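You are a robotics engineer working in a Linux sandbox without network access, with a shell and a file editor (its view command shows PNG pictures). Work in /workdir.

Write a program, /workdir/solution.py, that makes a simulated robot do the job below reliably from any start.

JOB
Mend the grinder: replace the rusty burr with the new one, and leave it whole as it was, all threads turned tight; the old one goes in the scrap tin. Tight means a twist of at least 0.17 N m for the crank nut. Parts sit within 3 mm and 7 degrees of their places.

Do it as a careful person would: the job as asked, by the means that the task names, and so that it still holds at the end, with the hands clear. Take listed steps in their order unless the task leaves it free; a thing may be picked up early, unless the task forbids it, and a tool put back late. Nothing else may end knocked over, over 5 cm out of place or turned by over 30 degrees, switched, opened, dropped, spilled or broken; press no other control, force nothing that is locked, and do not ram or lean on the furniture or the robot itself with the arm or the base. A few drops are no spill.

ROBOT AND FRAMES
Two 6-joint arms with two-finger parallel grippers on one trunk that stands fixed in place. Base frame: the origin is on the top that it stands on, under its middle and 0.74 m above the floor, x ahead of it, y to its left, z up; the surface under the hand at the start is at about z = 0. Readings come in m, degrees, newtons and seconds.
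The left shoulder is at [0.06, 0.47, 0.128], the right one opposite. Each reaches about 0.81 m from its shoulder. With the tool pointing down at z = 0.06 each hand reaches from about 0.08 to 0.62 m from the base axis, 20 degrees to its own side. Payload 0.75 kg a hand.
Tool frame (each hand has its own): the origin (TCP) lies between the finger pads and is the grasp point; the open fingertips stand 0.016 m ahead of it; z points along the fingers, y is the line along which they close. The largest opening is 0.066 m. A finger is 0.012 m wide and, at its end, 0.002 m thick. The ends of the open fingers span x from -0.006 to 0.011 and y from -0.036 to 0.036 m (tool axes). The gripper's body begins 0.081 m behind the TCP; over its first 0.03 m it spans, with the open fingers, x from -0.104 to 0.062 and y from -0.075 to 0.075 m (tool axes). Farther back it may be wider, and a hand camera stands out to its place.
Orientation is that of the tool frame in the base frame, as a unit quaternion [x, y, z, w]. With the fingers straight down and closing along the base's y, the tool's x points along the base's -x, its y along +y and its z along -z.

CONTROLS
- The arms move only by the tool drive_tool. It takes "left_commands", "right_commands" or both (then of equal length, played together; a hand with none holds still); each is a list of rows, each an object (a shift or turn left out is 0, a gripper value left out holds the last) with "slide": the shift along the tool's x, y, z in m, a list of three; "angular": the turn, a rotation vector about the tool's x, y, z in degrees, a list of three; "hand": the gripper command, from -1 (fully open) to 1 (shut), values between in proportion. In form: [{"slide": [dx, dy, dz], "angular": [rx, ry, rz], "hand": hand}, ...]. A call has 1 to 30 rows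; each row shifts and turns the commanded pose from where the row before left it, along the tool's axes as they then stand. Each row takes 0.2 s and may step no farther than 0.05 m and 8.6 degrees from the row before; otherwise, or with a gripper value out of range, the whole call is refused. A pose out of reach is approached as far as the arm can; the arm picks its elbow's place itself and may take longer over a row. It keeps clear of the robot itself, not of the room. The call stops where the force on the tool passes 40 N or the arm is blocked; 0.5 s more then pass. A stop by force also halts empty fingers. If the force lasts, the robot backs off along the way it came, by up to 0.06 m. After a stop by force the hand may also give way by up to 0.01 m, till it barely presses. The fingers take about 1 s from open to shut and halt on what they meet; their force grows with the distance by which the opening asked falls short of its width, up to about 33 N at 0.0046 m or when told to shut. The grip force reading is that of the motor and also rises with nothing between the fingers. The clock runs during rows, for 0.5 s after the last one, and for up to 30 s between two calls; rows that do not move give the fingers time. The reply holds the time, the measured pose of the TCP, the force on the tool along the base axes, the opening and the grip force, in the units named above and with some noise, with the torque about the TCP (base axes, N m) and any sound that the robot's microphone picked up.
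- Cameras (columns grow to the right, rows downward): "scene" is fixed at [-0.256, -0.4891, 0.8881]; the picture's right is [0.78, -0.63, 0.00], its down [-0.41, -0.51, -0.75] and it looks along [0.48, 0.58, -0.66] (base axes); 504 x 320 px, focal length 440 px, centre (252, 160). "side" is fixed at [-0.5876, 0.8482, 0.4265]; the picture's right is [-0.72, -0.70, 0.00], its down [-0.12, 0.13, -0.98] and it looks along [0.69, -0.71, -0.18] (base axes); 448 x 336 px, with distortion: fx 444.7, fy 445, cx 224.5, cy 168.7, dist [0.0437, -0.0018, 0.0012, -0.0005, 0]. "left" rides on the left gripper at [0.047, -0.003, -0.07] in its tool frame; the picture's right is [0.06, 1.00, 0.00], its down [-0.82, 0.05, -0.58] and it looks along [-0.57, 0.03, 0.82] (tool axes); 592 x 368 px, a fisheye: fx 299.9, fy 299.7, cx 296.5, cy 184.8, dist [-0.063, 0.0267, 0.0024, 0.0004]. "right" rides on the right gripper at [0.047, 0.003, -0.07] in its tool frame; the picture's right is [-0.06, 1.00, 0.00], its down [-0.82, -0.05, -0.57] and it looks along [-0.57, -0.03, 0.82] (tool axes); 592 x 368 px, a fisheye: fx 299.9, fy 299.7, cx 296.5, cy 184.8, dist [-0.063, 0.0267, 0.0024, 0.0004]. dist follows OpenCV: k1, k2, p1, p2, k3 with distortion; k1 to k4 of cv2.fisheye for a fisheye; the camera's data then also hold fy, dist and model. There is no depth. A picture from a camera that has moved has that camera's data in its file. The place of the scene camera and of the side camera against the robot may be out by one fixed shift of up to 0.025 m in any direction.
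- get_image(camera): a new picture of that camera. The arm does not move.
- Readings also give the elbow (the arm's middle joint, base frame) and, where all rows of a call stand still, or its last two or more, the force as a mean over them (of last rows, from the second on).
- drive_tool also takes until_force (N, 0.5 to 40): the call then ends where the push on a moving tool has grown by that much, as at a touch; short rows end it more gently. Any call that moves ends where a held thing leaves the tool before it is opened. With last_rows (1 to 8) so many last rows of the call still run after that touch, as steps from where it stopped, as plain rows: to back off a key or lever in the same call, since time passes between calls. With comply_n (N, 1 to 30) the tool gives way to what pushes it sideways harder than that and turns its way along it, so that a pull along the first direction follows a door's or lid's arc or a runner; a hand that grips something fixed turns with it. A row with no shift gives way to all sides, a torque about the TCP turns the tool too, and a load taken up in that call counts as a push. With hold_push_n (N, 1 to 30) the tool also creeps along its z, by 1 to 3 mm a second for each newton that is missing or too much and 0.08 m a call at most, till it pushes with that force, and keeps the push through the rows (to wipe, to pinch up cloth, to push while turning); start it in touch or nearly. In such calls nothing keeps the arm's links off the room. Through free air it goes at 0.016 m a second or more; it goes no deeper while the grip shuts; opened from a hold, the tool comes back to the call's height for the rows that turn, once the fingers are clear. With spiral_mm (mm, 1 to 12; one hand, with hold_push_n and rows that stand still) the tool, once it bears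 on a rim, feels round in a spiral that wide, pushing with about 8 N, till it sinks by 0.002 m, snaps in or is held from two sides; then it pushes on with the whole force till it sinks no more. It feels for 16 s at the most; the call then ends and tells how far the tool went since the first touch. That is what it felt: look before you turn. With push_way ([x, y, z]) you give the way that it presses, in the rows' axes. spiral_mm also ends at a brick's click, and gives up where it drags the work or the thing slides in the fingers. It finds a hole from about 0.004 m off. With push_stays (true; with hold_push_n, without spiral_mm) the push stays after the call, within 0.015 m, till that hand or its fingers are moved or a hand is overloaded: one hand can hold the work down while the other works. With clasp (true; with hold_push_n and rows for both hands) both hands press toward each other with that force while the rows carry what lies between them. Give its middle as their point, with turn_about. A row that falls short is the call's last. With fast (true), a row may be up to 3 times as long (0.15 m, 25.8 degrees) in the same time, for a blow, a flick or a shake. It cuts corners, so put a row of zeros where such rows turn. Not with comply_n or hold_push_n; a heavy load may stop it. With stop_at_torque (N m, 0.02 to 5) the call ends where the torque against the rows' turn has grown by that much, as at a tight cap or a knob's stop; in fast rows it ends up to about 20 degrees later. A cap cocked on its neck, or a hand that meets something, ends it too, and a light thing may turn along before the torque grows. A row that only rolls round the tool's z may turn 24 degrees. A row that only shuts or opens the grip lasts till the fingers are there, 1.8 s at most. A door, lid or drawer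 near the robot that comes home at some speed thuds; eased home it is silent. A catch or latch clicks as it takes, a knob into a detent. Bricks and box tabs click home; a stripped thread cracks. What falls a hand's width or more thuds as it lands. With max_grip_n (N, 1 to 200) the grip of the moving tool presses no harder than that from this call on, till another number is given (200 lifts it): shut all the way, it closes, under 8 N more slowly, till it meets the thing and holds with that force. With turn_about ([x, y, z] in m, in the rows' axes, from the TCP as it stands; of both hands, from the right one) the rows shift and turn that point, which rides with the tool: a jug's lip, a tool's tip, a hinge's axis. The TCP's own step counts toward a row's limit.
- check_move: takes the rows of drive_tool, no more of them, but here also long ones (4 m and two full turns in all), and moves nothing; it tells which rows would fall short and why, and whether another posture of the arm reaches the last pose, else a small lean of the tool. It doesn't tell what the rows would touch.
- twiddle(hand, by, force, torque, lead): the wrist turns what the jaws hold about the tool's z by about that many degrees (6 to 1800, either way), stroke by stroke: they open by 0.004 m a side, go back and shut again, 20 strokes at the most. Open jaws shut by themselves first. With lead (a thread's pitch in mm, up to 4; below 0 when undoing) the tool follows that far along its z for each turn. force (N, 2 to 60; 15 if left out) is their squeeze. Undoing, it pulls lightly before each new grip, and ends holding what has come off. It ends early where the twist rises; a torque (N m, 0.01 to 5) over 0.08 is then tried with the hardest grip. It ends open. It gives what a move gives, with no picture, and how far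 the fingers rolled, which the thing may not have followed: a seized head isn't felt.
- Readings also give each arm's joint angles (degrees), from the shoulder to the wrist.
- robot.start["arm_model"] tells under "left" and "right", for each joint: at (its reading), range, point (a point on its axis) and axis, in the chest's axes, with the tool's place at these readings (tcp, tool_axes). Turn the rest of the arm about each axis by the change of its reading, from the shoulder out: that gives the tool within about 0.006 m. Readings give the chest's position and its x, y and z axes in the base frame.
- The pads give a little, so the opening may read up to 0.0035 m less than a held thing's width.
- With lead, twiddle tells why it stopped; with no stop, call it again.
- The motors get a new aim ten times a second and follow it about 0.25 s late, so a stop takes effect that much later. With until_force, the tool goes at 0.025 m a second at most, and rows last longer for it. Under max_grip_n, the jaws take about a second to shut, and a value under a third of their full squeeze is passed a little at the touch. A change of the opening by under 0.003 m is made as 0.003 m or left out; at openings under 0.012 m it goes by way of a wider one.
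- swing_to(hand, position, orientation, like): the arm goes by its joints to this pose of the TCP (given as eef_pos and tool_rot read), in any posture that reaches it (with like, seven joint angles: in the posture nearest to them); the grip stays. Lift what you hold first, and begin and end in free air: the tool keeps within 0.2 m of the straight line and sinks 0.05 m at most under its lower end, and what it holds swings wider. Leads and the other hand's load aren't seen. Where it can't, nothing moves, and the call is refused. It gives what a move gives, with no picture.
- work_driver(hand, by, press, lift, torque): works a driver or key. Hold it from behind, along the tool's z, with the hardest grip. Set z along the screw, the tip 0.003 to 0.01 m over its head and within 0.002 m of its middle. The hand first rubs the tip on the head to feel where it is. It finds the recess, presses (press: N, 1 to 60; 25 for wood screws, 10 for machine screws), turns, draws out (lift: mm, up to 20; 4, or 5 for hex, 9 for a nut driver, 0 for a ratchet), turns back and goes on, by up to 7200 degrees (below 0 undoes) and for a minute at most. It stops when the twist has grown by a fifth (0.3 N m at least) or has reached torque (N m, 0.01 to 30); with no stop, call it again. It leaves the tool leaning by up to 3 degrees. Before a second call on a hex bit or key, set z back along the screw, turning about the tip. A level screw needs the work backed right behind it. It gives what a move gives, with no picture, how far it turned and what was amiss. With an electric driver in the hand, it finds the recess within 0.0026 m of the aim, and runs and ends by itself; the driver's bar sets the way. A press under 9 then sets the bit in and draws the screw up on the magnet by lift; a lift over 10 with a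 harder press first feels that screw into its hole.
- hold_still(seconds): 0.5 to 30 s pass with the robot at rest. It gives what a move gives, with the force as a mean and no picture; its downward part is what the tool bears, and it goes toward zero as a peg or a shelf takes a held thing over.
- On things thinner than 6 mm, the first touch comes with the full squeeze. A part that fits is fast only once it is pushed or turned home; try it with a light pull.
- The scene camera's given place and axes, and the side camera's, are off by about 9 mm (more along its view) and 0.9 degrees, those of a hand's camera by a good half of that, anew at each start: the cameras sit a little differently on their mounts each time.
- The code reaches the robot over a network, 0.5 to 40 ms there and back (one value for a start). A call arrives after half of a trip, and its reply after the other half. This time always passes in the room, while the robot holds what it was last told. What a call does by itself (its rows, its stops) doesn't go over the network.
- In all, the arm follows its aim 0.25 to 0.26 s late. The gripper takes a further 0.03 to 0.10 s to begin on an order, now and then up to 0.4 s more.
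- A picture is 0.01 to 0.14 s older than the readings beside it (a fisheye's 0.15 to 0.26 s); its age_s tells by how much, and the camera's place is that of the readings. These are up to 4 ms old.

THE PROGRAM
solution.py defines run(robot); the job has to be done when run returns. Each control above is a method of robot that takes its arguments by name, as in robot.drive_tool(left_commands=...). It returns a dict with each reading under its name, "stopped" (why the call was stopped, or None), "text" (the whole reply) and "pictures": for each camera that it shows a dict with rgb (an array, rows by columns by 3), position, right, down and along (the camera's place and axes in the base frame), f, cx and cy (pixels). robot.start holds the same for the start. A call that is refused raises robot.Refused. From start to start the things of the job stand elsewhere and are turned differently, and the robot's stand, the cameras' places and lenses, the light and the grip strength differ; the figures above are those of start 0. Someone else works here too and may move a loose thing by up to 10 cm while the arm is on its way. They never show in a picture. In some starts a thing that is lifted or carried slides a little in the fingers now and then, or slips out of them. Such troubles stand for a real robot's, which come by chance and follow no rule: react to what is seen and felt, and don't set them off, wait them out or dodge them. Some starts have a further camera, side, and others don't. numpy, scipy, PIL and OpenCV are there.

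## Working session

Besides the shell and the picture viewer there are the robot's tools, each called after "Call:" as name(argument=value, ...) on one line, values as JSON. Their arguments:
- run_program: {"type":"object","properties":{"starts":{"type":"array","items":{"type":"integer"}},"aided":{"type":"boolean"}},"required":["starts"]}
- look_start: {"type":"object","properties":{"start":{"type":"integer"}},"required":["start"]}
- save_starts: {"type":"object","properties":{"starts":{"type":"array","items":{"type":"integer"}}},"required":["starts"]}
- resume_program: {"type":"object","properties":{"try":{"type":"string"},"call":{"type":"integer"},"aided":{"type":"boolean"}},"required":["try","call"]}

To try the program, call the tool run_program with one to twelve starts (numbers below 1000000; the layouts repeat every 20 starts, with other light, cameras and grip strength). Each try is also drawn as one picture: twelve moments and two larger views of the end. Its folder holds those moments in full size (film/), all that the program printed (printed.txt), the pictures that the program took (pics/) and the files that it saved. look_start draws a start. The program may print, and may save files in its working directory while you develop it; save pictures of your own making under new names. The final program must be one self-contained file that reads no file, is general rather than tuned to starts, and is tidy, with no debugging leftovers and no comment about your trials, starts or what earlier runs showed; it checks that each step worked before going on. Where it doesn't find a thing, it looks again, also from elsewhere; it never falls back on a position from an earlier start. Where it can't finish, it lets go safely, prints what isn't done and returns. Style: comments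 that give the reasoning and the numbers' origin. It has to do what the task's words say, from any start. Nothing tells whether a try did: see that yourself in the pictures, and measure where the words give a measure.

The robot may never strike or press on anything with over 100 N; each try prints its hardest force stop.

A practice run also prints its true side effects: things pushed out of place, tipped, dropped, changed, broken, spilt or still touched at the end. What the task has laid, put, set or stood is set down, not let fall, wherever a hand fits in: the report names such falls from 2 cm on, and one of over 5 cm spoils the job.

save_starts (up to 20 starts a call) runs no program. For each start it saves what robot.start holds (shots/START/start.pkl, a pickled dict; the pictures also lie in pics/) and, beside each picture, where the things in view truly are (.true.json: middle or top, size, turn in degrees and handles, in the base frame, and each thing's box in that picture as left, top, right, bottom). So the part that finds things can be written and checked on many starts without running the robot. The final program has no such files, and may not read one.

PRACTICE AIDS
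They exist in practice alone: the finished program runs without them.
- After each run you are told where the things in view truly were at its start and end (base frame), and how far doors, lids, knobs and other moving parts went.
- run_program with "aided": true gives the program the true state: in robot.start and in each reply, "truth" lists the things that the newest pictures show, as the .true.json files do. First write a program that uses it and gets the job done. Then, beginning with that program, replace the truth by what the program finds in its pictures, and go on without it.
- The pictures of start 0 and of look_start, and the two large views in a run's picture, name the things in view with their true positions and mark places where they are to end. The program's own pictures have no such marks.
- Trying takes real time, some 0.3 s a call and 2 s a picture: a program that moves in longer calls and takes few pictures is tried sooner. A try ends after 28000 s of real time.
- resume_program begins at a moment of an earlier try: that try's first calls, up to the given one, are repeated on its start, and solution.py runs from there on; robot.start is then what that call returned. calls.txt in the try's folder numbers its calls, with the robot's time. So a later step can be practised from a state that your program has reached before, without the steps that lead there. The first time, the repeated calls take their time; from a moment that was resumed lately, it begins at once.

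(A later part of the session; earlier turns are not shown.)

```bash
cd /workdir && cat src/g_job.py
```

```text
# ---------------------------------------------------------------- the job

PITCH = 1 * MM
THREAD = 6 * MM
STROKE = 160 * DEG
NUT_OPEN = 0.036
TIGHT = 0.17
TRIES = 12


# A hand and a grip for a part, and where they take it next.
Way = namedtuple("Way", "cost hand grip to")


class Job(Scene):
    """Takes the parts from place to place."""

    tight = False

    # ------------------------------------------------------------ choosing grips and places

    def effort(self, floors, hand, grip, P, lift):
        """How awkward it is for the open hand to stand round a part at P and to rise by lift."""
        T = P @ grip.T
        if T[2, 2] > -0.3:
            return math.inf
        strain = max(hand.strain(T), hand.strain(raised(T, lift)))
        if strain == math.inf:
            return strain
        least, wanted = self.room.depths(floors, hand, T, hand_points(opening(grip.width)))
        return math.inf if least > 0 else strain + slant(-T[2, 2]) + 25 * np.clip(wanted, 0, 0.04)

    def floors_at(self, part, where):
        """What the hand has to keep above; the grips are made to clear the grinder itself."""
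        return self.room.floors(self.things(part, *self.grinder() * (where == "seat")))

    def best_goal(self, floors, hand, part, grip, where):
        """Of the poses in its "seat" or in the "tin" that would do for a part, the handiest."""
        if where == "tin":
            (laying, cost), lift = part.laying(grip, 0.2), 0.05
            poses = [part.lying(self.tin.T[:3, 3] * (1, 1, 0) + TIN_FLOOR * UP,
                                rot(yaw * DEG * UP) @ laying) for yaw in range(0, 360, 30)]
        else:
            cost, lift = 0, part.clear + 4 * MM
            step = 2 * math.pi if part is self.hopper else part.period or 15 * DEG
            poses = [self.body.T @ upright(0, 0, 0, yaw) for yaw in np.arange(0, 6.2, step)]
        return min(((cost + self.effort(floors, hand, grip, P, lift), P) for P in poses),
                   key=lambda option: option[0])

    def ways(self, part, where):
        """All ways on for a part, the cheapest first, but for what it costs to take it up.
        A stop on the table counts 3, and the more the less upright the part then lies."""
        rescues = [] if self.mounted(part) else part.rescues
        direct = {"table": [], "seat": part.grips, "tin": part.grips + rescues}[where]
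        ways, floors = [], self.floors_at(part, where)
        for hand, grip in itertools.product(self.hands, direct):
            cost = self.best_goal(floors, hand, part, grip, where)[0]
            ways.append(Way(grip.cost + cost, hand, grip, where))
        for grip in part.grips + rescues:
            cost = 3 + grip.cost + 2 * part.laying(grip)[1]
            ways += [Way(cost, hand, grip, "table") for hand in self.hands]
        return sorted((way for way in ways if way.cost < 25), key=lambda way: way.cost)

    def price(self, floors, way, part, P, lift=0.03):
        """What a way costs in all with the part at P. Only a part that stands upright is taken
        exactly enough to go straight to its seat."""
        if way.to == "seat" and tilt_of(P) > 20 * DEG or part.clearance(way.grip, P[2:3, :3]) < 0:
            return math.inf
        return way.cost + self.effort(floors, way.hand, way.grip, P, lift)

    def plan(self, part, where, failures):
        """The best way for a part, and the place on the table that it needs, if any."""
        floors, lift = self.floors_at(part, "table"), 0.03
        if self.mounted(part):
            floors, lift = self.floors_at(part, "seat"), part.clear + 4 * MM - self.misfit(part)[2]
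        options = [way._replace(cost=self.price(floors, way, part, part.T, lift) + 0.4 * (
            failures[way.hand] + 2 * failures[way.hand, id(way.grip)]))
            for way in self.ways(part, where)]
        roomless = Counter()
        for way in sorted(options, key=lambda way: way.cost):
            if way.cost == math.inf or way.to == "table" and roomless[way.hand] > 2:
                continue
            say("plan", part.name, where, way.hand.side, round(way.cost, 2), "turn", round(heading_of(way.grip.T) / DEG), "lean", round(180 - tilt_of(way.grip.T) / DEG), way.to, round(tilt_of(part.laying(way.grip)[0]) / DEG))  #D
            if way.to != "table":
                return way, None
            spare = self.parking(way.hand, part, way.grip, where)
            if spare is not None:
                return way, spare
            roomless[way.hand] += 1
        raise Trouble(f"neither hand can move the {part.name} from where it lies")

    def spaces(self, hand, part, grip, where):
        """Poses on the table with room round them from which a part can go on, the best first."""
        floors, laying = self.room.floors(self.things(part)), part.laying(grip)[0]
        taken = self.room.heights(self.things(part)) > 0
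        if part is not self.new and not self.mounted(self.new):
            taken |= self.room.within(self.new.centre(), 0.06)
        space = cv2.distanceTransform(np.uint8(~taken), cv2.DIST_L2, 5) * Room.CELL
        options, facing = [], heading_of(pose(R=laying) @ grip.T)
        for place in self.room.grid[::4, ::4].reshape(-1, 3):
            away = np.linalg.norm(place - self.body.T[:3, 3])
            if away > 0.55 or place[0] < 0.06 or self.room.at(space, place) < 0.04:
                continue
            for turn in range(-90, 91, 30):
                P = part.lying(place, rot((hand.bearing(place) + turn * DEG - facing) * UP) @ laying)
                free = self.room.at(space, part.points(P)).min()
                cost = 3 * away + 20 * max(0, 0.07 - free) + hand.strain(P @ grip.T)
                if free > 0.025 and cost < math.inf:
                    options.append((cost, P))
        ways, best = self.ways(part, "seat" if where == "table" else where), []
        for cost, P in sorted(options, key=lambda option: option[0]):
            cost += self.effort(floors, hand, grip, P, 0.08) - hand.strain(P @ grip.T)
            onward = 30.0
            for way in ways if cost < math.inf else ():
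                if way.cost >= onward:
                    break
                onward = min(onward, self.price(floors, way, part, P))
            if cost < math.inf:
                best.append((cost + onward, P))
            if len(best) == 200:
                break
        return sorted(best, key=lambda option: option[0])

    def parking(self, hand, part, grip, where):
        """One of the best spaces that is seen to be bare, or None. A load would hide it."""
        options = self.spaces(hand, part, grip, where)
        for _ in range(5):
            if not options:
                break
            least, best = options[0]
            view = None if hand.load else self.look_at(hand, part.centre(best), 0.3)
            if view is None:
                return best
            bare, shown = self.room.bare(view)
            doubtful, covered = (cv2.blur(np.float32(chart), (9, 9)) for chart in (~bare, shown & ~bare))
            for cost, P in options:
                if cost < least + 0.6 and self.room.at(doubtful, part.points(P)).max() < 0.1:
                    say("parking", part.name, part.centre(P), round(heading_of(P @ grip.T) / DEG), round(least, 2), round(cost, 2))  #D
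                    return P
            options = [(cost, P) for cost, P in options[1:]
                       if self.room.at(covered, part.points(P)).max() < 0.1]
        return None

    # ------------------------------------------------------------ taking

    def backed(self, T, distance):
        """The way out from a grip: straight up, or along the fingers where they lean much."""
        return pose(distance * (UP if T[2, 2] < -0.9 else -T[:3, 2])) @ T

    def reach_for(self, hand, part, grip):
        """Brings the open fingers round a part, looking twice on the way."""
        hand.jaws(OPEN)
        if self.mounted(part):
            self.face_grinder(hand, heading_of(part.T @ grip.T))
            T = self.upright_on_shaft(part) @ grip.T
            self.travel(hand, raised(T, min(0.022, hand.headroom(T))))
            self.sight(hand, hand.look())
        else:
            T, floors = part.T @ grip.T, self.room.floors(self.things())
            views = [self.backed(T, up) @ pose((back, 0, 0)) for back, up in
                     ((0.04, 0.075), (0, 0.075), (0, 0.11), (0, 0.05))]
            self.travel(hand, min(views, key=lambda V: hand.strain(V) == math.inf or
                                  self.room.depths(floors, hand, V, self.shape(hand))[0] > -5 * MM))
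            hand.line(self.backed(self.aim(hand, part, grip), 0.03))
            T = self.aim(hand, part, grip)
            hand.line(self.backed(T, 0.025))
        if opening(grip.width) < OPEN:
            hand.jaws(opening(grip.width))
        hand.line(self.backed(T, 3 * MM), step=0.007)
        hand.settle(T, within=0.7 * MM, height=1.2)
        say("  at grip", mmdeg(gap(T, hand.T)))  #D

    def aim(self, hand, part, grip):
        """Where the tool has to go for a grip, by a new picture."""
        before, part.seen = part.T @ grip.T, False
        if not self.spot(hand.look(), part):
            raise Setback(f"the {part.name} is not where it was")
        if np.linalg.norm(gap(before, part.T @ grip.T) * np.repeat([1, 0.07], 3)) > 0.025:
            part.seen = False
            raise Setback(f"the {part.name} does not lie as it did")
        return part.T @ grip.T

    def upright_on_shaft(self, part):
        error = self.misfit(part)
        if self.lies(part) == "seat":
            error[:3] = 0
        return upright(*(self.body.T @ pose(error[:3]))[:3, 3], yaw_of(part.T))

    def lift(self, hand):
        """Straight up till the part is off the shaft or the table; then a look at it."""
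        part = hand.load
        P = hand.T @ hand.held
        on_shaft = self.over(self.body, apply(P, part.foot * UP), 0.03)
        rise = part.clear + 8 * MM - P[2, 3] if on_shaft else 0.02 - part.points(P)[:, 2].min()
        if rise > 0:
            T = raised(hand.T, min(rise, hand.headroom(hand.T)))
            hand.line(T, step=0.005)
            hand.settle(T, within=1.5 * MM, tries=3)
        if not self.weigh(hand, hand.look()):
            say("  not weighed")  #D

    # ------------------------------------------------------------ putting

    def height(self, hand, T):
        return hand.T[2, 3] - T[2, 3]

    def release(self, hand):
        hand.relax()
        hand.let_go()
        hand.line(self.backed(hand.T, min(0.03, hand.headroom(hand.T))), step=0.006)

    def set_down(self, hand, goal):
        """Lowers the part till the arm stops following its command."""
        part = hand.load
        self.travel(hand, raised(goal @ inv(hand.held), 0.035))
        view = hand.look()
        self.weigh(hand, view)
        if self.in_tin(part.centre(goal)):
            if not self.spot(view, self.tin):
                self.locate(self.tin)
            if not self.over(self.tin, part.centre(goal), 0.012):
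                raise Setback("the tin has been moved")
        T = goal @ inv(hand.held)
        hand.line(raised(T, 0.008), step=0.007)
        hand.settle(raised(T, 0.006), within=1.5 * MM, tries=3)
        for depth in (3, 6, 9):
            hand.line(raised(T, -depth * MM), step=0.003, touching=True)
            if self.height(hand, T) > (2.5 - depth) * MM:
                break
        say("  down", mmdeg(gap(T, hand.T)), depth, hand.force)  #D
        self.release(hand)

    def park(self, hand, where, spare=None):
        """Sets the load down at the spare place; at a new one if it has swung in the fingers."""
        part = hand.load
        if spare is None or part.clearance(hand.grip, spare[2:3, :3]) < -4 * MM:
            spare = self.parking(hand, part, hand.grip, where)
        if spare is None:
            raise Trouble(f"there is no room on the table for the {part.name}")
        self.set_down(hand, spare)

    def creep(self, hand, T, lowest):
        """Down in steps of 2 mm, keeping to the axis, as far as lowest or till something bars it."""
        for height in np.arange(self.height(hand, T) - 2 * MM, lowest - MM, -2 * MM):
            hand.settle(raised(T, height), within=0.3 * MM, tries=1)
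            say("    creep", round(height / MM, 1), mmdeg(gap(T, hand.T)), hand.force)  #D
            if self.height(hand, T) - height > 3 * MM:
                break

    def wiggle(self, hand, goal, lowest):
        """Bears lightly on the part and circles it, turning it to and fro, till it sinks."""
        T, start = goal @ inv(hand.held), self.height(hand, goal @ inv(hand.held))
        for radius, turn in itertools.product((0.8, 1.6, 2.6), (0, 3, -3)):
            hand.line(*[pose(radius * MM * toward(a) + (start - 3.5 * MM) * UP) @ goal
                        @ upright(0, 0, 0, turn * radius / 1.6 * DEG) @ inv(hand.held)
                        for a in np.arange(0, 6.3, 0.52)], touching=True)
            say("    wiggle", radius, turn, mmdeg(gap(T, hand.T)), hand.force)  #D
            if self.height(hand, T) < max(lowest, start - 2.5 * MM):
                return True
        return False

    def lower(self, hand, T, height):
        if self.height(hand, T) > height + 2 * MM:
            hand.settle(raised(T, self.height(hand, T)), within=1.5 * MM, tries=3)
            hand.line(raised(T, height), step=0.005)

    def insert(self, hand, goal):
        """Threads the part onto the shaft and takes it down as far as it goes without turning."""
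        part, T = hand.load, goal @ inv(hand.held)
        hover = raised(T, part.clear + 8 * MM)
        self.travel(hand, raised(hover, min(0, hand.headroom(hover))))
        self.lower(hand, T, part.gates[0] + 7 * MM)
        view = hand.look()
        self.sight(hand, view)
        if not self.weigh(hand, view):
            raise Setback(f"the {part.name} is not to be made out in the fingers")
        T = goal @ inv(hand.held)
        hand.settle(raised(T, part.gates[0] + 4 * MM), within=0.35 * MM)
        say("  over gate", mmdeg(gap(T, hand.T)), versus(part, hand))  #D
        for gate in part.gates:
            self.lower(hand, T, gate + 5 * MM)
            self.creep(hand, T, gate - 5 * MM)
            if self.height(hand, T) > gate - 3 * MM and not self.wiggle(hand, goal, gate - 3 * MM):
                raise Setback(f"the {part.name} does not go on")
        seat = THREAD if part is self.nut else 0
        self.creep(hand, T, seat - 4 * MM)
        if self.height(hand, T) > seat + 3 * MM and not self.wiggle(hand, goal, seat + 2 * MM):
            raise Setback(f"the {part.name} does not go home")
        say("  home", mmdeg(gap(T, hand.T)), versus(part, hand))  #D

    # ------------------------------------------------------------ the nut

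    def centre_on_nut(self, hand, left):
        """The pads hold the nut from 4 mm under to 7 mm over the planned height."""
        place = apply(self.body.T, self.nut.grips[0].T[:3, 3] + (left + MM) * UP)
        hand.settle(pose(place, downward(heading_of(hand.T))), within=1.1 * MM, tries=5)

    def new_bite(self, hand, roll, left):
        """Opens, rolls the wrist back and shuts again on the nut, left above its seat."""
        hand.relax()
        hand.let_go(NUT_OPEN)
        if np.abs(apply(inv(self.body.T), hand.T[:3, 3])[:2]).max() > 3.5 * MM:
            self.centre_on_nut(hand, left)
        hand.roll(roll)
        for higher in (0, 2 * MM, -2 * MM):
            self.centre_on_nut(hand, left + higher)
            hand.jaws(0)
            say("  bite at", round(left / MM, 1), apply(inv(self.body.T), hand.T[:3, 3]) * 1000, hand.width)  #D
            if abs(hand.width - self.nut.grips[0].width) < 1.6 * MM:
                return
            hand.jaws(NUT_OPEN)
        raise Setback("the fingers do not find the nut on the shaft")

    def stroke(self, hand, to, **options):
        """Turns the nut; tells how far that raised it, and whether the twist ended the stroke."""
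        start = hand.q[5]
        stopped = hand.roll(to, **options)
        say("  stroke", round(start / DEG), round(hand.q[5] / DEG), hand.twist, hand.width)  #D
        return PITCH * (hand.q[5] - start) / (2 * math.pi), stopped

    def unscrew(self, hand, grip):
        """A short wrench to break the nut loose, then long strokes till a light pull lifts it.
        On a nut that is still fast the fingers would walk off, so the twist ends a long stroke."""
        part, self.tight = self.nut, False
        left, roll, fast = max(0, self.misfit(part)[2]), hand.command[5], True
        part.seen = False
        for _ in range(14):
            self.new_bite(hand, roll, min(left, THREAD))
            if fast:
                self.stroke(hand, roll + 24 * DEG, step=6 * DEG)
            rise, fast = self.stroke(hand, STROKE, step=12 * DEG, stop_at_torque=0.12)
            left += rise
            if left > THREAD:
                before = hand.T[2, 3]
                hand.line(raised(hand.T, 9 * MM), step=0.003, touching=True)
                say("  pull", (hand.T[2, 3] - before) * 1000, hand.force)  #D
                if hand.T[2, 3] - before > 4 * MM:
                    part.T = hand.T @ inv(grip.T)
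                    return hand.take(part, grip)
            roll = 0 if fast else -STROKE
        raise Setback("the nut does not come off")

    def screw_on(self, hand, left):
        """Strokes till the twist rises, then the last few degrees by feel."""
        idle, self.nut.seen = [], False
        for _ in range(14):
            rise, stopped = self.stroke(hand, -STROKE, step=8 * DEG, stop_at_torque=0.1)
            left = max(0, left + rise)
            if not stopped:
                idle.append(hand.twist)
            elif left < 2 * PITCH and self.tighten(hand, np.median(idle or [0.13])):
                self.tight = True
                return self.release(hand)
            self.new_bite(hand, STROKE, left)
        raise Setback("the nut does not come tight")

    def tighten(self, hand, idle):
        """Small steps from rest, till the twist beyond the wrist's idle friction is half as much
        again as TIGHT, or as far over it as the fingers can hold. Each bite is short, since they
        walk off a nut that no longer turns."""
        best = 0
        for bite in range(3):
            self.new_bite(hand, (8 - 8 * bite) * DEG, 0)
            twists = [0]
            for _ in range(10):
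                hand.roll(hand.command[5] - 2 * DEG)
                twists.append(hand.twist - idle)
                best = max(best, np.mean(twists[-2:]))
                if best > 1.5 * TIGHT:
                    say("  tight", idle, np.array(twists), hand.width)  #D
                    return True
            say("  not tight", idle, np.array(twists), hand.width)  #D
        return best > 1.25 * TIGHT

    # ------------------------------------------------------------ the steps

    def done(self, part, where):
        return self.lies(part) == where and (self.tight or part is not self.nut or where != "seat")

    def fetch(self, hand, part, grip, where):
        """Takes a part up; but a nut that is wanted on and has its thread is turned home."""
        self.reach_for(hand, part, grip)
        if part is not self.nut or not self.mounted(part):
            hand.take(part, grip)
        elif where == "seat" and self.misfit(part)[2] < THREAD - PITCH:
            left = max(0, self.misfit(part)[2])
            self.new_bite(hand, STROKE, left)
            self.screw_on(hand, left)
        else:
            self.unscrew(hand, grip)

    def deliver(self, hand, where):
        """Takes the load to its "seat" or to the "tin"; onto the table, if its grip is unfit."""
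        part = hand.load
        cost, goal = self.best_goal(self.floors_at(part, where), hand, part, hand.grip, where)
        if cost == math.inf:
            self.park(hand, where)
        elif where == "tin":
            self.set_down(hand, goal)
        else:
            self.insert(hand, goal)
            if part is self.nut:
                self.screw_on(hand, THREAD)
            else:
                self.release(hand)

    def bring(self, part, where):
        """Takes a part to the "table", the "tin" or its "seat", and sees that it is there.
        A delivery that fails is tried once more; then the part is put down and taken anew."""
        hand, way, failures, deliveries = None, None, Counter(), 0
        part.seen &= self.mounted(part)
        for _ in range(TRIES):
            try:
                spare = None
                if not (hand and hand.load):
                    if not part.seen:
                        self.locate(part, hand)
                    if self.done(part, where):
                        return
                    if where == "tin":
                        self.locate(self.tin)
                    way, spare = self.plan(part, where, failures)
                    hand, deliveries = way.hand, 0 if spare is not None else 2
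                    self.fetch(hand, part, way.grip, where)
                if hand.load:
                    self.lift(hand)
                    deliveries -= 1
                    if deliveries < 0:
                        self.park(hand, where, spare)
                    else:
                        self.deliver(hand, where)
            except Setback as setback:
                print(f"Trying again: {setback}.")
                say("SETBACK", setback)  #D
                if way:
                    failures.update([hand, (hand, id(way.grip))])
                if hand and not hand.load:
                    with contextlib.suppress(Setback):
                        self.release(hand)
        raise Trouble(f"the {part.name} could not be brought to the {where}")

    def inspect(self):
        """The nut can jog the parts under it as it clamps them; then they are put on anew."""
        stack = [self.hopper, self.crank, self.nut]
        for attempt in range(3):
            for part in stack:
                self.locate(part, self.nearest(self.body.T[:3, 3]))
            good = list(itertools.takewhile(lambda part: self.done(part, "seat"), stack))
            if good == stack:
                return self.bring(self.old, "tin")
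            if attempt == 2:
                raise Trouble(f"the {stack[len(good)].name} does not stay in its place")
            for part in stack[:len(good):-1]:
                self.bring(part, "table")
            for part in stack[len(good):]:
                self.bring(part, "seat")

    def steps(self):
        return [("find the grinder, the new burr and the tin", self.survey),
                ("take the crank nut off", lambda: self.bring(self.nut, "table")),
                ("take the crank off", lambda: self.bring(self.crank, "table")),
                ("take the hopper off", lambda: self.bring(self.hopper, "table")),
                ("put the rusty burr in the tin", lambda: self.bring(self.old, "tin")),
                ("seat the new burr", lambda: self.bring(self.new, "seat")),
                ("put the hopper back", lambda: self.bring(self.hopper, "seat")),
                ("put the crank back", lambda: self.bring(self.crank, "seat")),
                ("screw the crank nut tight", lambda: self.bring(self.nut, "seat")),
                ("see that all is in its place", self.inspect)]

    def leave(self):
        """Whatever is still held goes onto the table, and the hands go clear."""
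        for hand in self.hands:
            for _ in range(3):
                try:
                    if hand.load:
                        self.lift(hand)
                        self.park(hand, "table")
                    self.rest(hand)
                    break
                except (Trouble, hand.robot.Refused) as trouble:
                    print(f"The {hand.side} hand is not clear yet: {trouble}.")


def run(robot):
    robot = recorded(robot)  #D
    job = Job(robot)  #F
    job, first = resumed(lambda: Job(robot))  #D
    steps = job.steps()
    del steps[:first]  #D
    try:
        while steps:
            say("=====", steps[0][0]); checkpoint(job, 10 - len(steps))  #D
            steps[0][1]()
            steps.pop(0)
    except (Trouble, robot.Refused) as trouble:
        print(f"Stopped: {trouble}. Not done: {'; '.join(name for name, _ in steps)}.")
        say("STOPPED", trouble)  #D
    job.leave()
    say("END", len(steps), robot.last["t"])  #D
```

```bash
cd /workdir && cat build.py && ls dev src && cat dev/ed.py dev/lj.py dev/zoom.py dev/gate.py dev/exp_creep.py; ls runs | tail -30
```

```text
"""python3 build.py dev [run step] | final"""
import sys,glob,re
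src=''.join(open(f).read() for f in sorted(glob.glob('/workdir/src/*.py')))
if sys.argv[1]=='dev':
    src=open('/workdir/dev/debug.py').read()+''.join(l for l in src.splitlines(True) if not l.rstrip().endswith('#F'))
    if len(sys.argv)>2: src=src.replace('RESUME = None',f'RESUME = ({sys.argv[2]!r},{int(sys.argv[3])})')
else:
    src=''.join(l for l in src.splitlines(True) if not l.rstrip().endswith('#D')).replace('  #F\n','\n')
compile(src,'solution.py','exec')
open('/workdir/solution.py','w').write(src); print(len(src.splitlines()),'lines')
dev:
__pycache__
ba.py
cal.py
debug.py
dims.py
drops.py
ed.py
exp.py
exp_creep.py
exp_drop.py
exp_spiral.py
fing.py
fing2.py
gate.py
geo.py
hopyaw.py
idtest.py
kin.py
lag.py
lagspan.py
lj.py
load.py
motion.py
p.pkl
plot.py
spottest.py
stats.py
t1.py
vis.py
zoom.py

src:
a_base.py
b_vision.py
c_model.py
d_hand.py
e_room.py
f_scene.py
g_job.py
def sub(path, old, new, count=1):
    path='/workdir/src/'+path
    s=open(path).read(); assert old in s, (path, old); open(path,'w').write(s.replace(old,new,count))
def between(path, a, b, new):
    path='/workdir/src/'+path
    s=open(path).read(); i=s.index(a); j=s.index(b,i+1) if b else len(s); open(path,'w').write(s[:i]+new+s[j:])
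A,B,C,D,E,F,G='a_base.py','b_vision.py','c_model.py','d_hand.py','e_room.py','f_scene.py','g_job.py'
import sys; sys.path.insert(0,'/workdir/dev')
from load import *
import load
def loadjob(run,k):
    class U(pickle.Unpickler):
        def persistent_load(p,i): return None if i=='robot' else getattr(load,i[6:])
    n,old=U(open(f'/workdir/runs/{run}/ck{k}.pkl','rb')).load()
    for a,b in zip(old.everything,[body(),tin(),nut(),crank(),hopper(),burr("rusty burr", "rust", "rust"), burr("new burr", "steel", "mirror")]):
        T,seen=a.T,a.seen; a.__dict__.update(b.__dict__); a.T,a.seen=T,seen
    return old
def views(run):
    P=pictures(run); cams={}
    for f in stream(f'/workdir/runs/{run}/fits.pkl'): cams[f['pic']]=f['cam']
    out={}
    for i in cams:
        if i: v=View(P[i][0]); v.T=cams[i]; out[i]=v
    return out
def topmap(v,z,x=(-0.15,0.3),y=(0.25,0.7),cell=0.0006):
    X,Y=np.meshgrid(np.arange(x[1],x[0],-cell),np.arange(y[1],y[0],-cell),indexing='ij')
    px=v.project(apply(inv(v.T),np.dstack([X,Y,0*X+z])))
    im=cv2.remap(np.clip(v.rgb[:,:,::-1]*1.6,0,255).astype(np.uint8),px[...,0].astype(np.float32),px[...,1].astype(np.float32),cv2.INTER_LINEAR)
    return im,(lambda p:(int((y[1]-p[1])/cell),int((x[1]-p[0])/cell)))
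"""zoom.py run pics name [half]: crops round the best fit of a thing"""
import sys; sys.path.insert(0,'/workdir/dev')
from load import *
ims=[]
name=sys.argv[2]; S=int(sys.argv[3]) if len(sys.argv)>3 else 400
for spec in sys.argv[1].split('+'):
    run,idx=spec.split(':'); P=pictures(run); F=list(stream(f'/workdir/runs/{run}/fits.pkl'))
    for i in map(int,idx.split(',')):
        fs=[f for f in F if f['pic']==i and f['name']==name and len(f['px'])]
        if not fs: print('none',i); continue
        f=max(fs,key=lambda f:f['count']*(1.5-0.5/max(f['share'],.01))); v=View(P[i][0])
        lo,hi=f['px'].min(0),f['px'].max(0); px=(lo+hi)/2; half=(hi-lo).max()*0.65+4; s=S/2/half
        M=np.array([[-s,0,S/2+s*px[0]],[0,-s,S/2+s*px[1]]])
        im=cv2.warpAffine(np.ascontiguousarray(P[i][0]['rgb'][:,:,::-1]),M,(S,S),flags=cv2.INTER_CUBIC)
        for u,g in zip(f['px'],f['good']): cv2.circle(im,tuple(np.round((M@np.r_[u,1])*8).astype(int)),10,(255,255,0) if g else (255,0,255),-1,cv2.LINE_AA,3)
        cv2.putText(im,f"{run[4:]} {i} {f['share']:.2f}/{f['count']}",(3,14),0,0.5,(0,255,255),1); ims.append(im)
grid(ims,1600//S,'/workdir/v/a.png')
"""error of the part's estimate at the gate, in the hand's heading frame"""
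import sys,re; sys.path.insert(0,'/workdir/dev')
from lj import *
num=r'[-\d.e]+'
rows={}
for pat in sys.argv[1].split(','):
  for d in sorted(glob.glob('/workdir/runs/'+pat)):
    run=d.split('/')[-1]; txt=open(d+'/out.txt').read().split('\n')
    try: job=loadjob(run,1)
    except Exception: continue
    B=job.body.T; L=list(stream(d+'/log.pkl'))
    tb=[np.array(t['centre'])*1000 for t in L[0][2]['truth'] if t['name']=='rusty burr' or t['name']=='grinder hopper'][0]
    name=side=None
    for j,l in enumerate(txt):
        m=re.search(r'weigh (.*?) \[',l)
        if m: name=m.group(1)
        m=re.search(r'calibrate (\w+)',l)
        if m: side=m.group(1)
        m=re.search(r'^\[(\d+) .*over gate .* at \[(.*?)\] yaw (\S+) tilt (\S+) \| truth@\d+ \[(.*?)\] yaw (\S+) tilt (\S+)',l)
        if m:
            n=int(m.group(1)); est=np.array(m.group(2).split(),float); tr=np.array(m.group(5).split(),float)
            e=(tr-tb*(1,1,0))-rot(-yaw_of(B)*UP)@(est-B[:3,3]*1000)
            h=heading_of(read_pose(L[n][2],side)); e=rot(-h*UP)@e
            nxt=[x for x in txt[j+1:j+60]]; k=next((i for i,x in enumerate(nxt) if 'home' in x or 'SETBACK' in x),len(nxt)-1)
            w=sum('wiggle' in x for x in nxt[:k])
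            rows.setdefault(name,[]).append((run,side,round(h/DEG),e,float(m.group(7)),w,'FAIL' if 'SETBACK' in nxt[k] else ''))
for name,R in rows.items():
    E=np.array([r[3] for r in R]); print(name,len(R),'mean fwd,left,up',E.mean(0),'std',E.std(0),'tilt',np.mean([r[4] for r in R]).round(1),'wiggled',sum(r[5]>0 for r in R),'failed',sum(r[6]!='' for r in R))
    for r in R:
        if len(sys.argv)>2 and sys.argv[2]==name or r[6]: print('    ',*r)


def run(robot):
    robot = recorded(robot)
    job, first = resumed(lambda: Job(robot))
    part = {6: job.hopper, 8: job.nut, 7: job.crank}[first]
    job.locate(part)
    way, _ = job.plan(part, "seat", Counter())
    hand = way.hand
    job.fetch(hand, part, way.grip, "seat")
    job.lift(hand)
    goal = job.best_goal(job.floors_at(part, "seat"), hand, part, hand.grip, "seat")[1]
    T = raised(goal @ inv(hand.held), part.clear + 6 * MM)
    job.travel(hand, raised(T, 0.02))
    def show(tag, q0, c0):
        say(tag, "err", mmdeg(gap(T, hand.T))[:5], "dc", (hand.command - c0)[:5] / DEG, "dq", (hand.q - q0)[:5] / DEG, "lag", (hand.command - hand.q)[:5] / DEG, hand.force)
    for size in (2, 1):
        hand.line(raised(T, 0.026), step=0.005)
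        hand.line(raised(T, 0.02), step=0.005)
        say("sag", hand.sag / DEG)
        J = hand.fk(hand.q + hand.offset)[1]
        down = np.linalg.solve(J, [0, 0, -size * MM, 0, 0, 0])
        say("down", down / DEG, "lever", np.linalg.norm(J[:3], axis=0))
        for i in range(14):
            q0, c0 = hand.q.copy(), hand.command.copy()
            hand.send([hand.command + down]); show("open", q0, c0)
            if hand.T[2, 3] < T[2, 3]: break
    for j in (0, 1, 2, 3, 4):
        hand.line(raised(T, 0.026), step=0.005)
        for sign in (1, -1):
            for i in range(9):
                q0, c0 = hand.q.copy(), hand.command.copy()
                hand.send([hand.command + np.eye(6)[j] * sign * PLAY[j] / 5]); 
                say("joint", j, "dq", round((hand.q - q0)[j] / DEG, 2), "lag", round((hand.command - hand.q)[j] / DEG, 2))
023_start7
023_start9
024_start10
024_start16
024_start18
024_start19
024_start6
024_start8
025_start10
025_start18
025_start20
025_start21
025_start22
025_start23
025_start24
025_start6
026_start25
026_start26
026_start27
026_start28
026_start29
026_start30
026_start31
026_start32
026_start33
026_start34
026_start35
026_start36
027_start34
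028_start32
```

```bash
cd /workdir && cat dev/debug.py; grep -E "note|SETBACK|STOPPED|plan|stopped|=====|weigh|mounted|parking|home|gate" runs/026_start31/out.txt | cut -c1-230 | awk '/put the hopper back/{f=1} f' | head -120
```

```text
# ---- development helpers, prepended to the development build only
import pickle, os, sys, time, json
import numpy as np
np.set_printoptions(suppress=True, precision=2, linewidth=220)
RESUME = None
class Rec:
    def __init__(s, robot):
        s.robot=robot; s.start=robot.start; s.Refused=robot.Refused; s.n=0; s.f=open('out.txt','w'); s.last=robot.start
        s.truth={}; s.log=open('log.pkl','wb'); s.pics=0; s.fits=open('fits.pkl','wb'); s.t0=time.time()
        s.keep('start',{},robot.start)
    def keep(s,n,k,r):
        for t in r.get('truth') or []:
            if 'centre' in t or 'top' in t: s.truth[t['name']]=dict(t,call=s.n)
        if 't' in r: s.last=r
        pickle.dump((n,k,r),s.log); s.log.flush()
    def __getattr__(s,n):
        def f(**k):
            r=getattr(s.robot,n)(**k); s.n+=1
            if n=='get_image': s.pics+=1
            s.keep(n,k,r)
            if r.get('stopped'): say('  stopped:',r['stopped'][:110])
            for l in r.get('text','').split('\n'):
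                if 'sound' in l.lower() or 'heard' in l.lower(): say('  ',l[:150])
            return r
        return f
REC=None
def recorded(robot):
    global REC
    REC=Rec(robot); return REC
def say(*a):
    if REC is None: print(*a)
    else: print(f'[{REC.n} p{REC.pics} {REC.last.get("t",0):.0f}s]',*a,file=REC.f,flush=True)
def mmdeg(g): return np.r_[g[:3]*1000,g[3:]/DEG]
NAMES={'grinder':'grinder hopper','crank':'grinder crank','hopper':'grinder hopper'}
def versus(thing,hand=None):
    T=thing.T if hand is None else hand.T@hand.held
    m=(T@thing.middle)[:3,3]
    s=f'at {np.round(m*1000,1)} yaw {yaw_of(T)/DEG:.1f} tilt {tilt_of(T)/DEG:.1f}'
    t=REC and REC.truth.get(NAMES.get(thing.name,thing.name))
    if t: s+=f' | truth@{t["call"]} {np.array(t.get("centre",t.get("top")))*1000} yaw {t.get("yaw",0)+90} tilt {t.get("tilt")}'
    return s
def trace(view,thing,solids,hiding,guess,found):
    if REC is None: return
    if not hasattr(view,'n'): view.n=REC.pics
    e=outline(view,solids,found.T,hiding,4) if found.count else outline(view,solids,inv(view.T)@guess,hiding,4)
    g=np.zeros(0,bool)
    if len(e.pixels):
        off,sure=find_edges(view,e,2); g=(sure>0)&(np.abs(off)<1.2)
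    pickle.dump(dict(pic=view.n,call=REC.n,name=thing.name,px=e.pixels,good=g,share=found.share,count=found.count,T=found.T,guess=inv(view.T)@guess,cam=view.T),REC.fits); REC.fits.flush()
def checkpoint(job,k):
    class P(pickle.Pickler):
        def persistent_id(p,o):
            if o is REC: return 'robot'
            if isinstance(o,type) and globals().get(o.__name__) is o: return 'class:'+o.__name__
    P(open(f'ck{k}.pkl','wb')).dump((REC.n,job)); say('checkpoint',k,'call',REC.n)
def resumed(make):
    if not RESUME: return make(),0
    class U(pickle.Unpickler):
        def persistent_load(p,i): return REC if i=='robot' else globals()[i[6:]]
    REC.n,old=U(open(f'/workdir/runs/{RESUME[0]}/ck{RESUME[1]}.pkl','rb')).load()
    for a,b in zip(old.everything,[body(),tin(),nut(),crank(),hopper(),burr("rusty burr", "rust", "rust"), burr("new burr", "steel", "mirror")]):
        T,seen=a.T,a.seen; a.__dict__.update(b.__dict__); a.T,a.seen=T,seen
    return old,RESUME[1]
[301 p45 515s] ===== put the hopper back
[304 p46 521s]   note hopper at [292.  379.6  28.4] yaw 70.4 tilt 0.0 | truth@304 [297. 379.  31.] yaw 69.0 tilt 0
[304 p46 521s] plan hopper seat left 0.19 turn -90 lean 12 seat 0
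[308 p47 528s]   note hopper at [293.1 379.7  28.9] yaw 69.4 tilt 0.0 | truth@308 [297. 379.  31.] yaw 69.0 tilt 0
[311 p48 532s]   note hopper at [292.1 380.2  28.9] yaw 69.2 tilt 0.0 | truth@311 [297. 379.  31.] yaw 69.0 tilt 0
[322 p49 543s]   weigh hopper [-0.11  0.15 -0.39  0.16 -0.24  0.28] 0.87 270
[328 p50 557s]   weigh hopper [ 1.56 -0.03  7.17 -0.44  0.25 -2.51] 0.8 245
[333 p50 561s]   over gate [-0.55  0.24 57.98  0.13 -0.11 -0.08] at [291.5  51.3 196. ] yaw -0.2 tilt 0.2 | truth@333 [294.  50. 196.] yaw 0.0 tilt 0
[353 p50 577s]   home [-0.11 -0.53 -0.19 -0.48 -0.14  0.12] at [292.   50.1 137.8] yaw 0.0 tilt 0.5 | truth@353 [295.  49. 138.] yaw 0.0 tilt 0
[359 p51 584s]   mounted hopper [-0.   -1.46 -0.49 -0.74 -0.09  0.32] 0.91 at [291.9  49.9 137.5] yaw 0.2 tilt 0.7 | truth@359 [295.  50. 138.] yaw 0.0 tilt 0
[359 p51 584s] ===== put the crank back
[362 p52 588s]   note crank at [ 69.7 118.6  11.3] yaw 7.5 tilt 75.0 | truth@362 [ 74. 120.  14.] yaw 7.0 tilt 75
[362 p52 588s] plan crank seat left 6.16 turn 180 lean 30 table 0
[365 p53 594s] parking crank [0.15 0.22 0.02] -160 1.32 1.32
[368 p53 602s]   stopped: stopped in row 16 (left hand): the force on the tool passed its limit at 49 N (the readings are from after the
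[369 p53 603s] SETBACK the left arm stopped in row 16 (left hand): the force on the tool passed its limit at 49 N (the readings are from after the stop); the commanded pose is now the measured one
[372 p53 606s] plan crank seat left 6.69 turn 165 lean 30 table 0
[375 p54 614s] parking crank [0.13 0.2  0.02] -165 1.33 1.33
[378 p54 622s]   stopped: stopped in row 14 (left hand): the force on the tool passed its limit at 40 N (the readings are from after the
[379 p54 623s] SETBACK the left arm stopped in row 14 (left hand): the force on the tool passed its limit at 40 N (the readings are from after the stop); the commanded pose is now the measured one
[382 p54 626s] plan crank seat left 7.61 turn 165 lean 45 table 0
[385 p55 634s] parking crank [0.13 0.2  0.02] -165 1.87 1.87
[389 p56 641s]   note crank at [ 69.3 120.2  13. ] yaw 8.9 tilt 74.9 | truth@389 [ 74. 120.  14.] yaw 7.0 tilt 75
[392 p57 643s]   note crank at [ 70.2 120.5  13.7] yaw 8.4 tilt 74.9 | truth@392 [ 74. 120.  14.] yaw 7.0 tilt 75
[403 p58 668s]   weigh crank [-0.61 -0.08  0.05 -0.01  0.06  0.  ] 0.79 31
[408 p59 684s]   weigh crank [ 1.24  0.19 10.8  -0.   16.09 -0.18] 0.96 27
[419 p60 701s]   note crank at [123.4 196.2  18.5] yaw 28.7 tilt 0.0 | truth@419 [127. 196.  20.] yaw 29.0 tilt 0
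[419 p60 701s] plan crank seat left 0.97 turn -90 lean 12 seat 0
[423 p61 706s]   note crank at [123.6 195.2  18.6] yaw 28.4 tilt 0.0 | truth@423 [127. 196.  20.] yaw 29.0 tilt 0
[426 p62 708s]   note crank at [123.3 196.3  19.4] yaw 28.5 tilt 0.0 | truth@426 [127. 196.  20.] yaw 29.0 tilt 0
[434 p63 717s]   weigh crank [-0.53  0.02  0.53  0.15 -0.78 -0.21] 0.87 140
[441 p64 730s]   weigh crank [-0.25 -0.11  0.62 -0.3   0.11 -0.05] 0.92 148
[443 p64 732s]   over gate [-0.03 -0.41 29.23 -0.16 -0.04  0.03] at [291.9   8.1 218.3] yaw -0.0 tilt 0.2 | truth@443 [296.   8. 219.] yaw 0.0 tilt 1
[461 p64 745s]   home [-0.95 -0.39 -1.12 -0.15  0.12  0.11] at [291.1   8.2 188. ] yaw 0.0 tilt 0.2 | truth@461 [295.   8. 189.] yaw 0.0 tilt 1
[467 p65 752s]   mounted crank [-0.66  0.35  0.85  3.9   0.08 -0.45] 0.92 at [291.    7.6 186.9] yaw -0.5 tilt 3.9 | truth@467 [295.   7. 187.] yaw 0.0 tilt 4
[467 p65 752s] ===== screw the crank nut tight
[470 p66 756s]   note crank nut at [350.3 259.1   5.7] yaw -5.9 tilt 0.0 | truth@470 [356. 259.   7.] yaw 67.0 tilt 0
[470 p66 756s] plan crank nut seat left 0.11 turn -60 lean 0 seat 0
[474 p67 762s]   note crank nut at [350.5 259.5   6.6] yaw -5.9 tilt 0.0 | truth@474 [356. 259.   7.] yaw 67.0 tilt 0
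[477 p68 764s]   note crank nut at [350.4 259.1   6.6] yaw -5.9 tilt 0.0 | truth@477 [356. 259.   7.] yaw 67.0 tilt 0
[487 p69 774s]   weigh crank nut [ 0.75 -0.19 -1.57 -0.16  1.66  0.12] 0.96 69
[491 p70 785s]   weigh crank nut [ 0.15  0.08  0.04 -0.33  0.71  0.03] 0.96 69
[496 p70 788s]   over gate [ 0.28  0.63 17.28  0.23  0.12  0.24] at [292.3  51.2 205.3] yaw 0.2 tilt 0.3 | truth@496 [297.  50. 205.] yaw 74.0 tilt 2
[503 p70 796s]   home [-1.97  0.61  7.    0.5   0.32 -0.24] at [290.   51.3 195. ] yaw -0.3 tilt 0.6 | truth@503 [295.  50. 194.] yaw 73.0 tilt 0
[555 p70 923s]   stopped: stopped in row 11 (left hand): the torque grew by the amount asked; the commanded pose is now the measured one
[577 p71 946s]   mounted crank nut [-0.7  -0.3   0.16 -0.14 -0.2   0.  ] 0.86 at [291.3  50.3 188.2] yaw -0.1 tilt 0.2 | truth@577 [295.  50. 189.] yaw 71.0 tilt 0
[577 p71 946s] ===== see that all is in its place
[579 p72 947s]   mounted hopper [ 0.58  0.46  0.81 -0.21  0.14 46.  ] 0.69 at [292.5  51.6 138.8] yaw 45.9 tilt 0.2 | truth@579 [296.  50. 138.] yaw -5.0 tilt 0
[581 p73 950s]   mounted crank [ 0.44  0.25  0.65  0.43  0.31 -0.7 ] 0.93 at [292.    8.7 189.3] yaw -0.8 tilt 0.5 | truth@581 [295.   8. 189.] yaw -1.0 tilt 0
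[583 p74 951s]   mounted crank nut [ 0.14  0.12  0.93 -0.39  0.31  0.  ] 0.81 at [292.2  50.7 188.9] yaw -0.1 tilt 0.5 | truth@583 [295.  50. 189.] yaw 71.0 tilt 0
[583 p74 951s] plan crank nut table left 3.09 turn -60 lean 0 table 0
[586 p75 957s] parking crank nut [0.33 0.24 0.01] -40 0.68 0.68
[655 p78 1090s]   weigh crank nut [ 0.91 -0.1   0.05 -0.11  2.36  0.06] 0.99 74
[659 p79 1099s]   weigh crank nut [-0.1  -0.02  0.14  0.23  0.02 -0.07] 0.96 71
[668 p80 1109s]   note crank nut at [332.5 239.3   6. ] yaw 19.1 tilt 0.0 | truth@668 [337. 238.   7.] yaw 163.0 tilt 0
[668 p80 1109s] plan crank table left 3.23 turn -90 lean 12 table 0
[671 p81 1115s] parking crank [0.13 0.08 0.02] -80 0.72 0.72
[686 p84 1131s]   weigh crank [ 0.02  0.01  1.13 -0.37 -0.69 -0.3 ] 0.96 157
[689 p85 1138s]   weigh crank [ 0.19  0.07 -0.46  0.18  0.14  0.04] 0.98 159
[698 p86 1149s]   note crank at [131.4  78.4  20.1] yaw 11.6 tilt 0.0 | truth@698 [134.  78.  20.] yaw 12.0 tilt 0
[698 p86 1149s] plan hopper seat left 0.21 turn -90 lean 12 seat 0
[713 p89 1168s]   weigh hopper [ 0.73  0.16  0.71  0.12 -0.03  0.23] 0.64 203
[718 p90 1176s]   weigh hopper [ 0.05  0.04  0.04  0.09 -0.03 -0.05] 0.64 204
[725 p90 1182s]   over gate [ 0.73 -0.96 62.21 -0.35 -0.02 -0.27] at [292.7  49.8 200.2] yaw -0.3 tilt 0.4 | truth@725 [295.  49. 201.] yaw -48.0 tilt 0
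[747 p90 1201s]   home [ 0.28 -0.28  0.13  0.09  0.28 -0.08] at [292.1  50.7 138.1] yaw -0.2 tilt 0.3 | truth@747 [295.  50. 138.] yaw -47.0 tilt 1
[753 p91 1208s]   mounted hopper [-0.1  -0.47 -0.65 -0.62  0.18  0.62] 0.79 at [292.   50.8 137.3] yaw 0.6 tilt 0.6 | truth@753 [295.  51. 138.] yaw -47.0 tilt 0
[756 p92 1212s]   note crank at [130.9  77.8  19.4] yaw 11.6 tilt 0.0 | truth@756 [134.  78.  20.] yaw 12.0 tilt 0
[756 p92 1212s] plan crank seat left 0.16 turn -90 lean 12 seat 0
[760 p93 1216s]   note crank at [130.4  77.5  19.1] yaw 11.4 tilt 0.0 | truth@760 [134.  78.  20.] yaw 12.0 tilt 0
[763 p94 1219s]   note crank at [130.1  78.4  19.8] yaw 11.4 tilt 0.0 | truth@763 [134.  78.  20.] yaw 12.0 tilt 0
[773 p95 1229s]   weigh crank [-1.67 -0.04 -0.03  0.55 -0.85  0.9 ] 0.98 162
[777 p96 1239s]   weigh crank [-0.21 -0.09  0.53 -0.21 -0.04 -0.01] 0.96 160
[783 p96 1244s]   over gate [ 0.03 -0.63 28.18  0.1  -0.06 -0.17] at [291.9   7.9 217.1] yaw -0.2 tilt 0.1 | truth@783 [295.   8. 218.] yaw 0.0 tilt 1
[796 p96 1253s]   home [-0.5  -0.9  -1.14 -0.38 -0.31 -0.19] at [291.3   7.6 188.1] yaw -0.3 tilt 0.5 | truth@796 [295.   8. 189.] yaw 0.0 tilt 1
[802 p97 1260s]   mounted crank [-0.5   0.1   0.87  3.79 -1.04  0.28] 0.95 at [291.3   7.4 187. ] yaw 0.2 tilt 3.9 | truth@802 [295.   7. 187.] yaw 0.0 tilt 4
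[805 p98 1264s]   note crank nut at [332.6 238.6   6.2] yaw 19.1 tilt 0.0 | truth@805 [337. 238.   7.] yaw 163.0 tilt 0
[805 p98 1264s] plan crank nut seat left 0.1 turn -60 lean 0 seat 0
[809 p99 1271s]   note crank nut at [332.5 239.2   7.8] yaw 19.1 tilt 0.0 | truth@809 [337. 238.   7.] yaw 163.0 tilt 0
[812 p100 1273s]   note crank nut at [332.7 238.7   6.7] yaw 19.1 tilt 0.0 | truth@812 [337. 238.   7.] yaw 163.0 tilt 0
[822 p101 1283s]   weigh crank nut [ 0.01 -0.14 -0.83 -0.03  1.58  0.07] 0.97 73
[826 p102 1293s]   weigh crank nut [ 0.21  0.02 -0.11 -0.13  0.63  0.02] 0.97 74
[832 p102 1298s]   over gate [-0.67 -0.04 17.62  0.33  0.17 -0.18] at [291.3  50.6 205.6] yaw -0.3 tilt 0.4 | truth@832 [295.  49. 205.] yaw 143.0 tilt 2
[840 p102 1309s]   home [-1.06  0.41  7.1   0.04  0.05 -0.27] at [290.9  51.  195.1] yaw -0.3 tilt 0.1 | truth@840 [295.  50. 194.] yaw 141.0 tilt 0
[890 p102 1434s]   stopped: stopped in row 12 (left hand): the torque grew by the amount asked; the commanded pose is now the measured one
[905 p103 1450s]   mounted crank nut [-0.19 -0.06  0.62  0.12  0.48  0.  ] 0.77 at [291.9  50.5 188.6] yaw -0.1 tilt 0.5 | truth@905 [295.  50. 189.] yaw 141.0 tilt 0
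[907 p104 1452s]   mounted hopper [0.12 0.9  0.69 0.4  0.09 7.89] 0.7 at [292.2  51.7 138.7] yaw 7.8 tilt 0.4 | truth@907 [295.  51. 138.] yaw -47.0 tilt 0
[909 p105 1453s]   mounted crank [ 0.28 -0.06  0.63  0.32  0.53  0.99] 0.95 at [293.1   8.4 189.4] yaw 0.9 tilt 0.6 | truth@909 [296.   8. 189.] yaw 1.0 tilt 0
[912 p106 1456s]   mounted crank nut [ 0.34  0.32  1.06 -0.95 -0.47  0.  ] 0.77 at [292.3  51.  189.1] yaw -0.1 tilt 1.1 | truth@912 [295.  50. 189.] yaw 141.0 tilt 0
[912 p106 1456s] plan crank nut table left 3.07 turn -60 lean 0 table 0
[915 p107 1462s] parking crank nut [0.33 0.24 0.01] -40 0.68 0.68
[990 p110 1611s]   weigh crank nut [ 3.29 -0.12 -2.72 -0.23  3.08  0.07] 0.97 72
[994 p111 1621s]   weigh crank nut [ 0.03 -0.02 -0.    0.03  0.23 -0.01] 1.0 73
[1003 p112 1631s]   note crank nut at [330.6 238.9   6.2] yaw 18.9 tilt 0.0 | truth@1003 [334. 239.   7.] yaw 186.0 tilt 0
[1003 p112 1631s] plan crank table left 3.22 turn -90 lean 12 table 0
[1006 p113 1636s] parking crank [0.13 0.08 0.02] -80 0.72 0.72
[1025 p116 1655s]   weigh crank [-0.15 -0.02  0.15 -0.4   2.54 -0.33] 0.99 146
[1028 p117 1662s]   weigh crank [-0.19  0.02  0.22  0.12 -0.19 -0.04] 0.99 153
[1037 p118 1672s]   note crank at [129.9  79.9  20.2] yaw 10.2 tilt 0.0 | truth@1037 [133.  80.  20.] yaw 10.0 tilt 0
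[1037 p118 1672s] plan hopper seat left 0.22 turn -90 lean 12 seat 0
[1052 p121 1691s]   weigh hopper [-0.67  0.1   1.34 -0.26 -0.61 -0.81] 0.64 201
[1057 p122 1697s]   weigh hopper [ 0.04  0.05  0.01  0.18 -0.04  0.29] 0.66 212
[1062 p122 1701s]   over gate [ 0.09 -0.38 60.47 -0.35 -0.23  0.31] at [292.2  50.4 198.5] yaw 0.2 tilt 0.4 | truth@1062 [295.  50. 199.] yaw -55.0 tilt 1
[1084 p122 1718s]   home [ 0.32 -0.74 -0.57  0.04  0.25 -0.03] at [292.2  50.2 137.4] yaw -0.1 tilt 0.3 | truth@1084 [295.  49. 138.] yaw -55.0 tilt 0
[1090 p123 1725s]   mounted hopper [ 0.08 -1.73 -0.66 -0.95  0.06  0.82] 0.79 at [292.1  49.8 137.3] yaw 0.8 tilt 1.0 | truth@1090 [295.  49. 138.] yaw -55.0 tilt 0
[1093 p124 1729s]   note crank at [129.5  79.5  19.5] yaw 10.1 tilt 0.0 | truth@1093 [133.  80.  20.] yaw 10.0 tilt 0
[1093 p124 1729s] plan crank seat left 0.16 turn -90 lean 12 seat 0
[1097 p125 1734s]   note crank at [128.5  78.9  19.4] yaw 10.0 tilt 0.1 | truth@1097 [133.  80.  20.] yaw 10.0 tilt 0
[1100 p126 1736s]   note crank at [128.8  79.9  20.2] yaw 10.0 tilt 0.1 | truth@1100 [133.  80.  20.] yaw 10.0 tilt 0
[1108 p127 1744s]   weigh crank [-0.27 -0.12  0.09  0.38 -0.78  0.12] 0.99 160
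[1113 p128 1755s]   weigh crank [ 0.11 -0.06  0.13 -0.24 -0.29 -0.  ] 0.84 27
[1119 p128 1760s]   over gate [ 0.8   0.25 28.9  -0.22 -0.03  0.05] at [292.6   9.7 218. ] yaw -0.0 tilt 0.4 | truth@1119 [296.   7. 218.] yaw 0.0 tilt 0
[1132 p128 1770s]   home [ 0.22  0.1   0.09 -0.2   0.04 -0.06] at [291.9   9.5 189.2] yaw -0.1 tilt 0.4 | truth@1132 [295.   8. 189.] yaw 0.0 tilt 1
[1138 p129 1776s]   mounted crank [-0.36  0.06  0.38  3.59 -0.8   0.13] 0.97 at [291.4   7.4 186.7] yaw 0.1 tilt 3.7 | truth@1138 [295.   7. 187.] yaw 0.0 tilt 4
[1141 p130 1781s]   note crank nut at [329.9 239.9   6.3] yaw 18.9 tilt 0.0 | truth@1141 [334. 239.   7.] yaw 186.0 tilt 0
[1141 p130 1781s] plan crank nut seat left 0.1 turn -60 lean 0 seat 0
[1145 p131 1787s]   note crank nut at [329.4 240.    7.3] yaw 18.9 tilt 0.0 | truth@1145 [334. 239.   7.] yaw 186.0 tilt 0
[1148 p132 1790s]   note crank nut at [329.6 239.7   6.9] yaw 18.9 tilt 0.0 | truth@1148 [334. 239.   7.] yaw 186.0 tilt 0
[1156 p133 1798s]   weigh crank nut [ 0.8  -0.05 -0.62  0.21  1.95  0.06] 1.0 72
[1160 p134 1808s]   weigh crank nut [ 0.52 -0.07  1.49 -0.01  3.36  0.06] 0.96 70
[1163 p134 1811s]   over gate [ 0.03  0.11 16.73  0.48 -0.07 -0.23] at [292.   50.8 204.7] yaw -0.3 tilt 0.5 | truth@1163 [296.  49. 204.] yaw 165.0 tilt 2
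```

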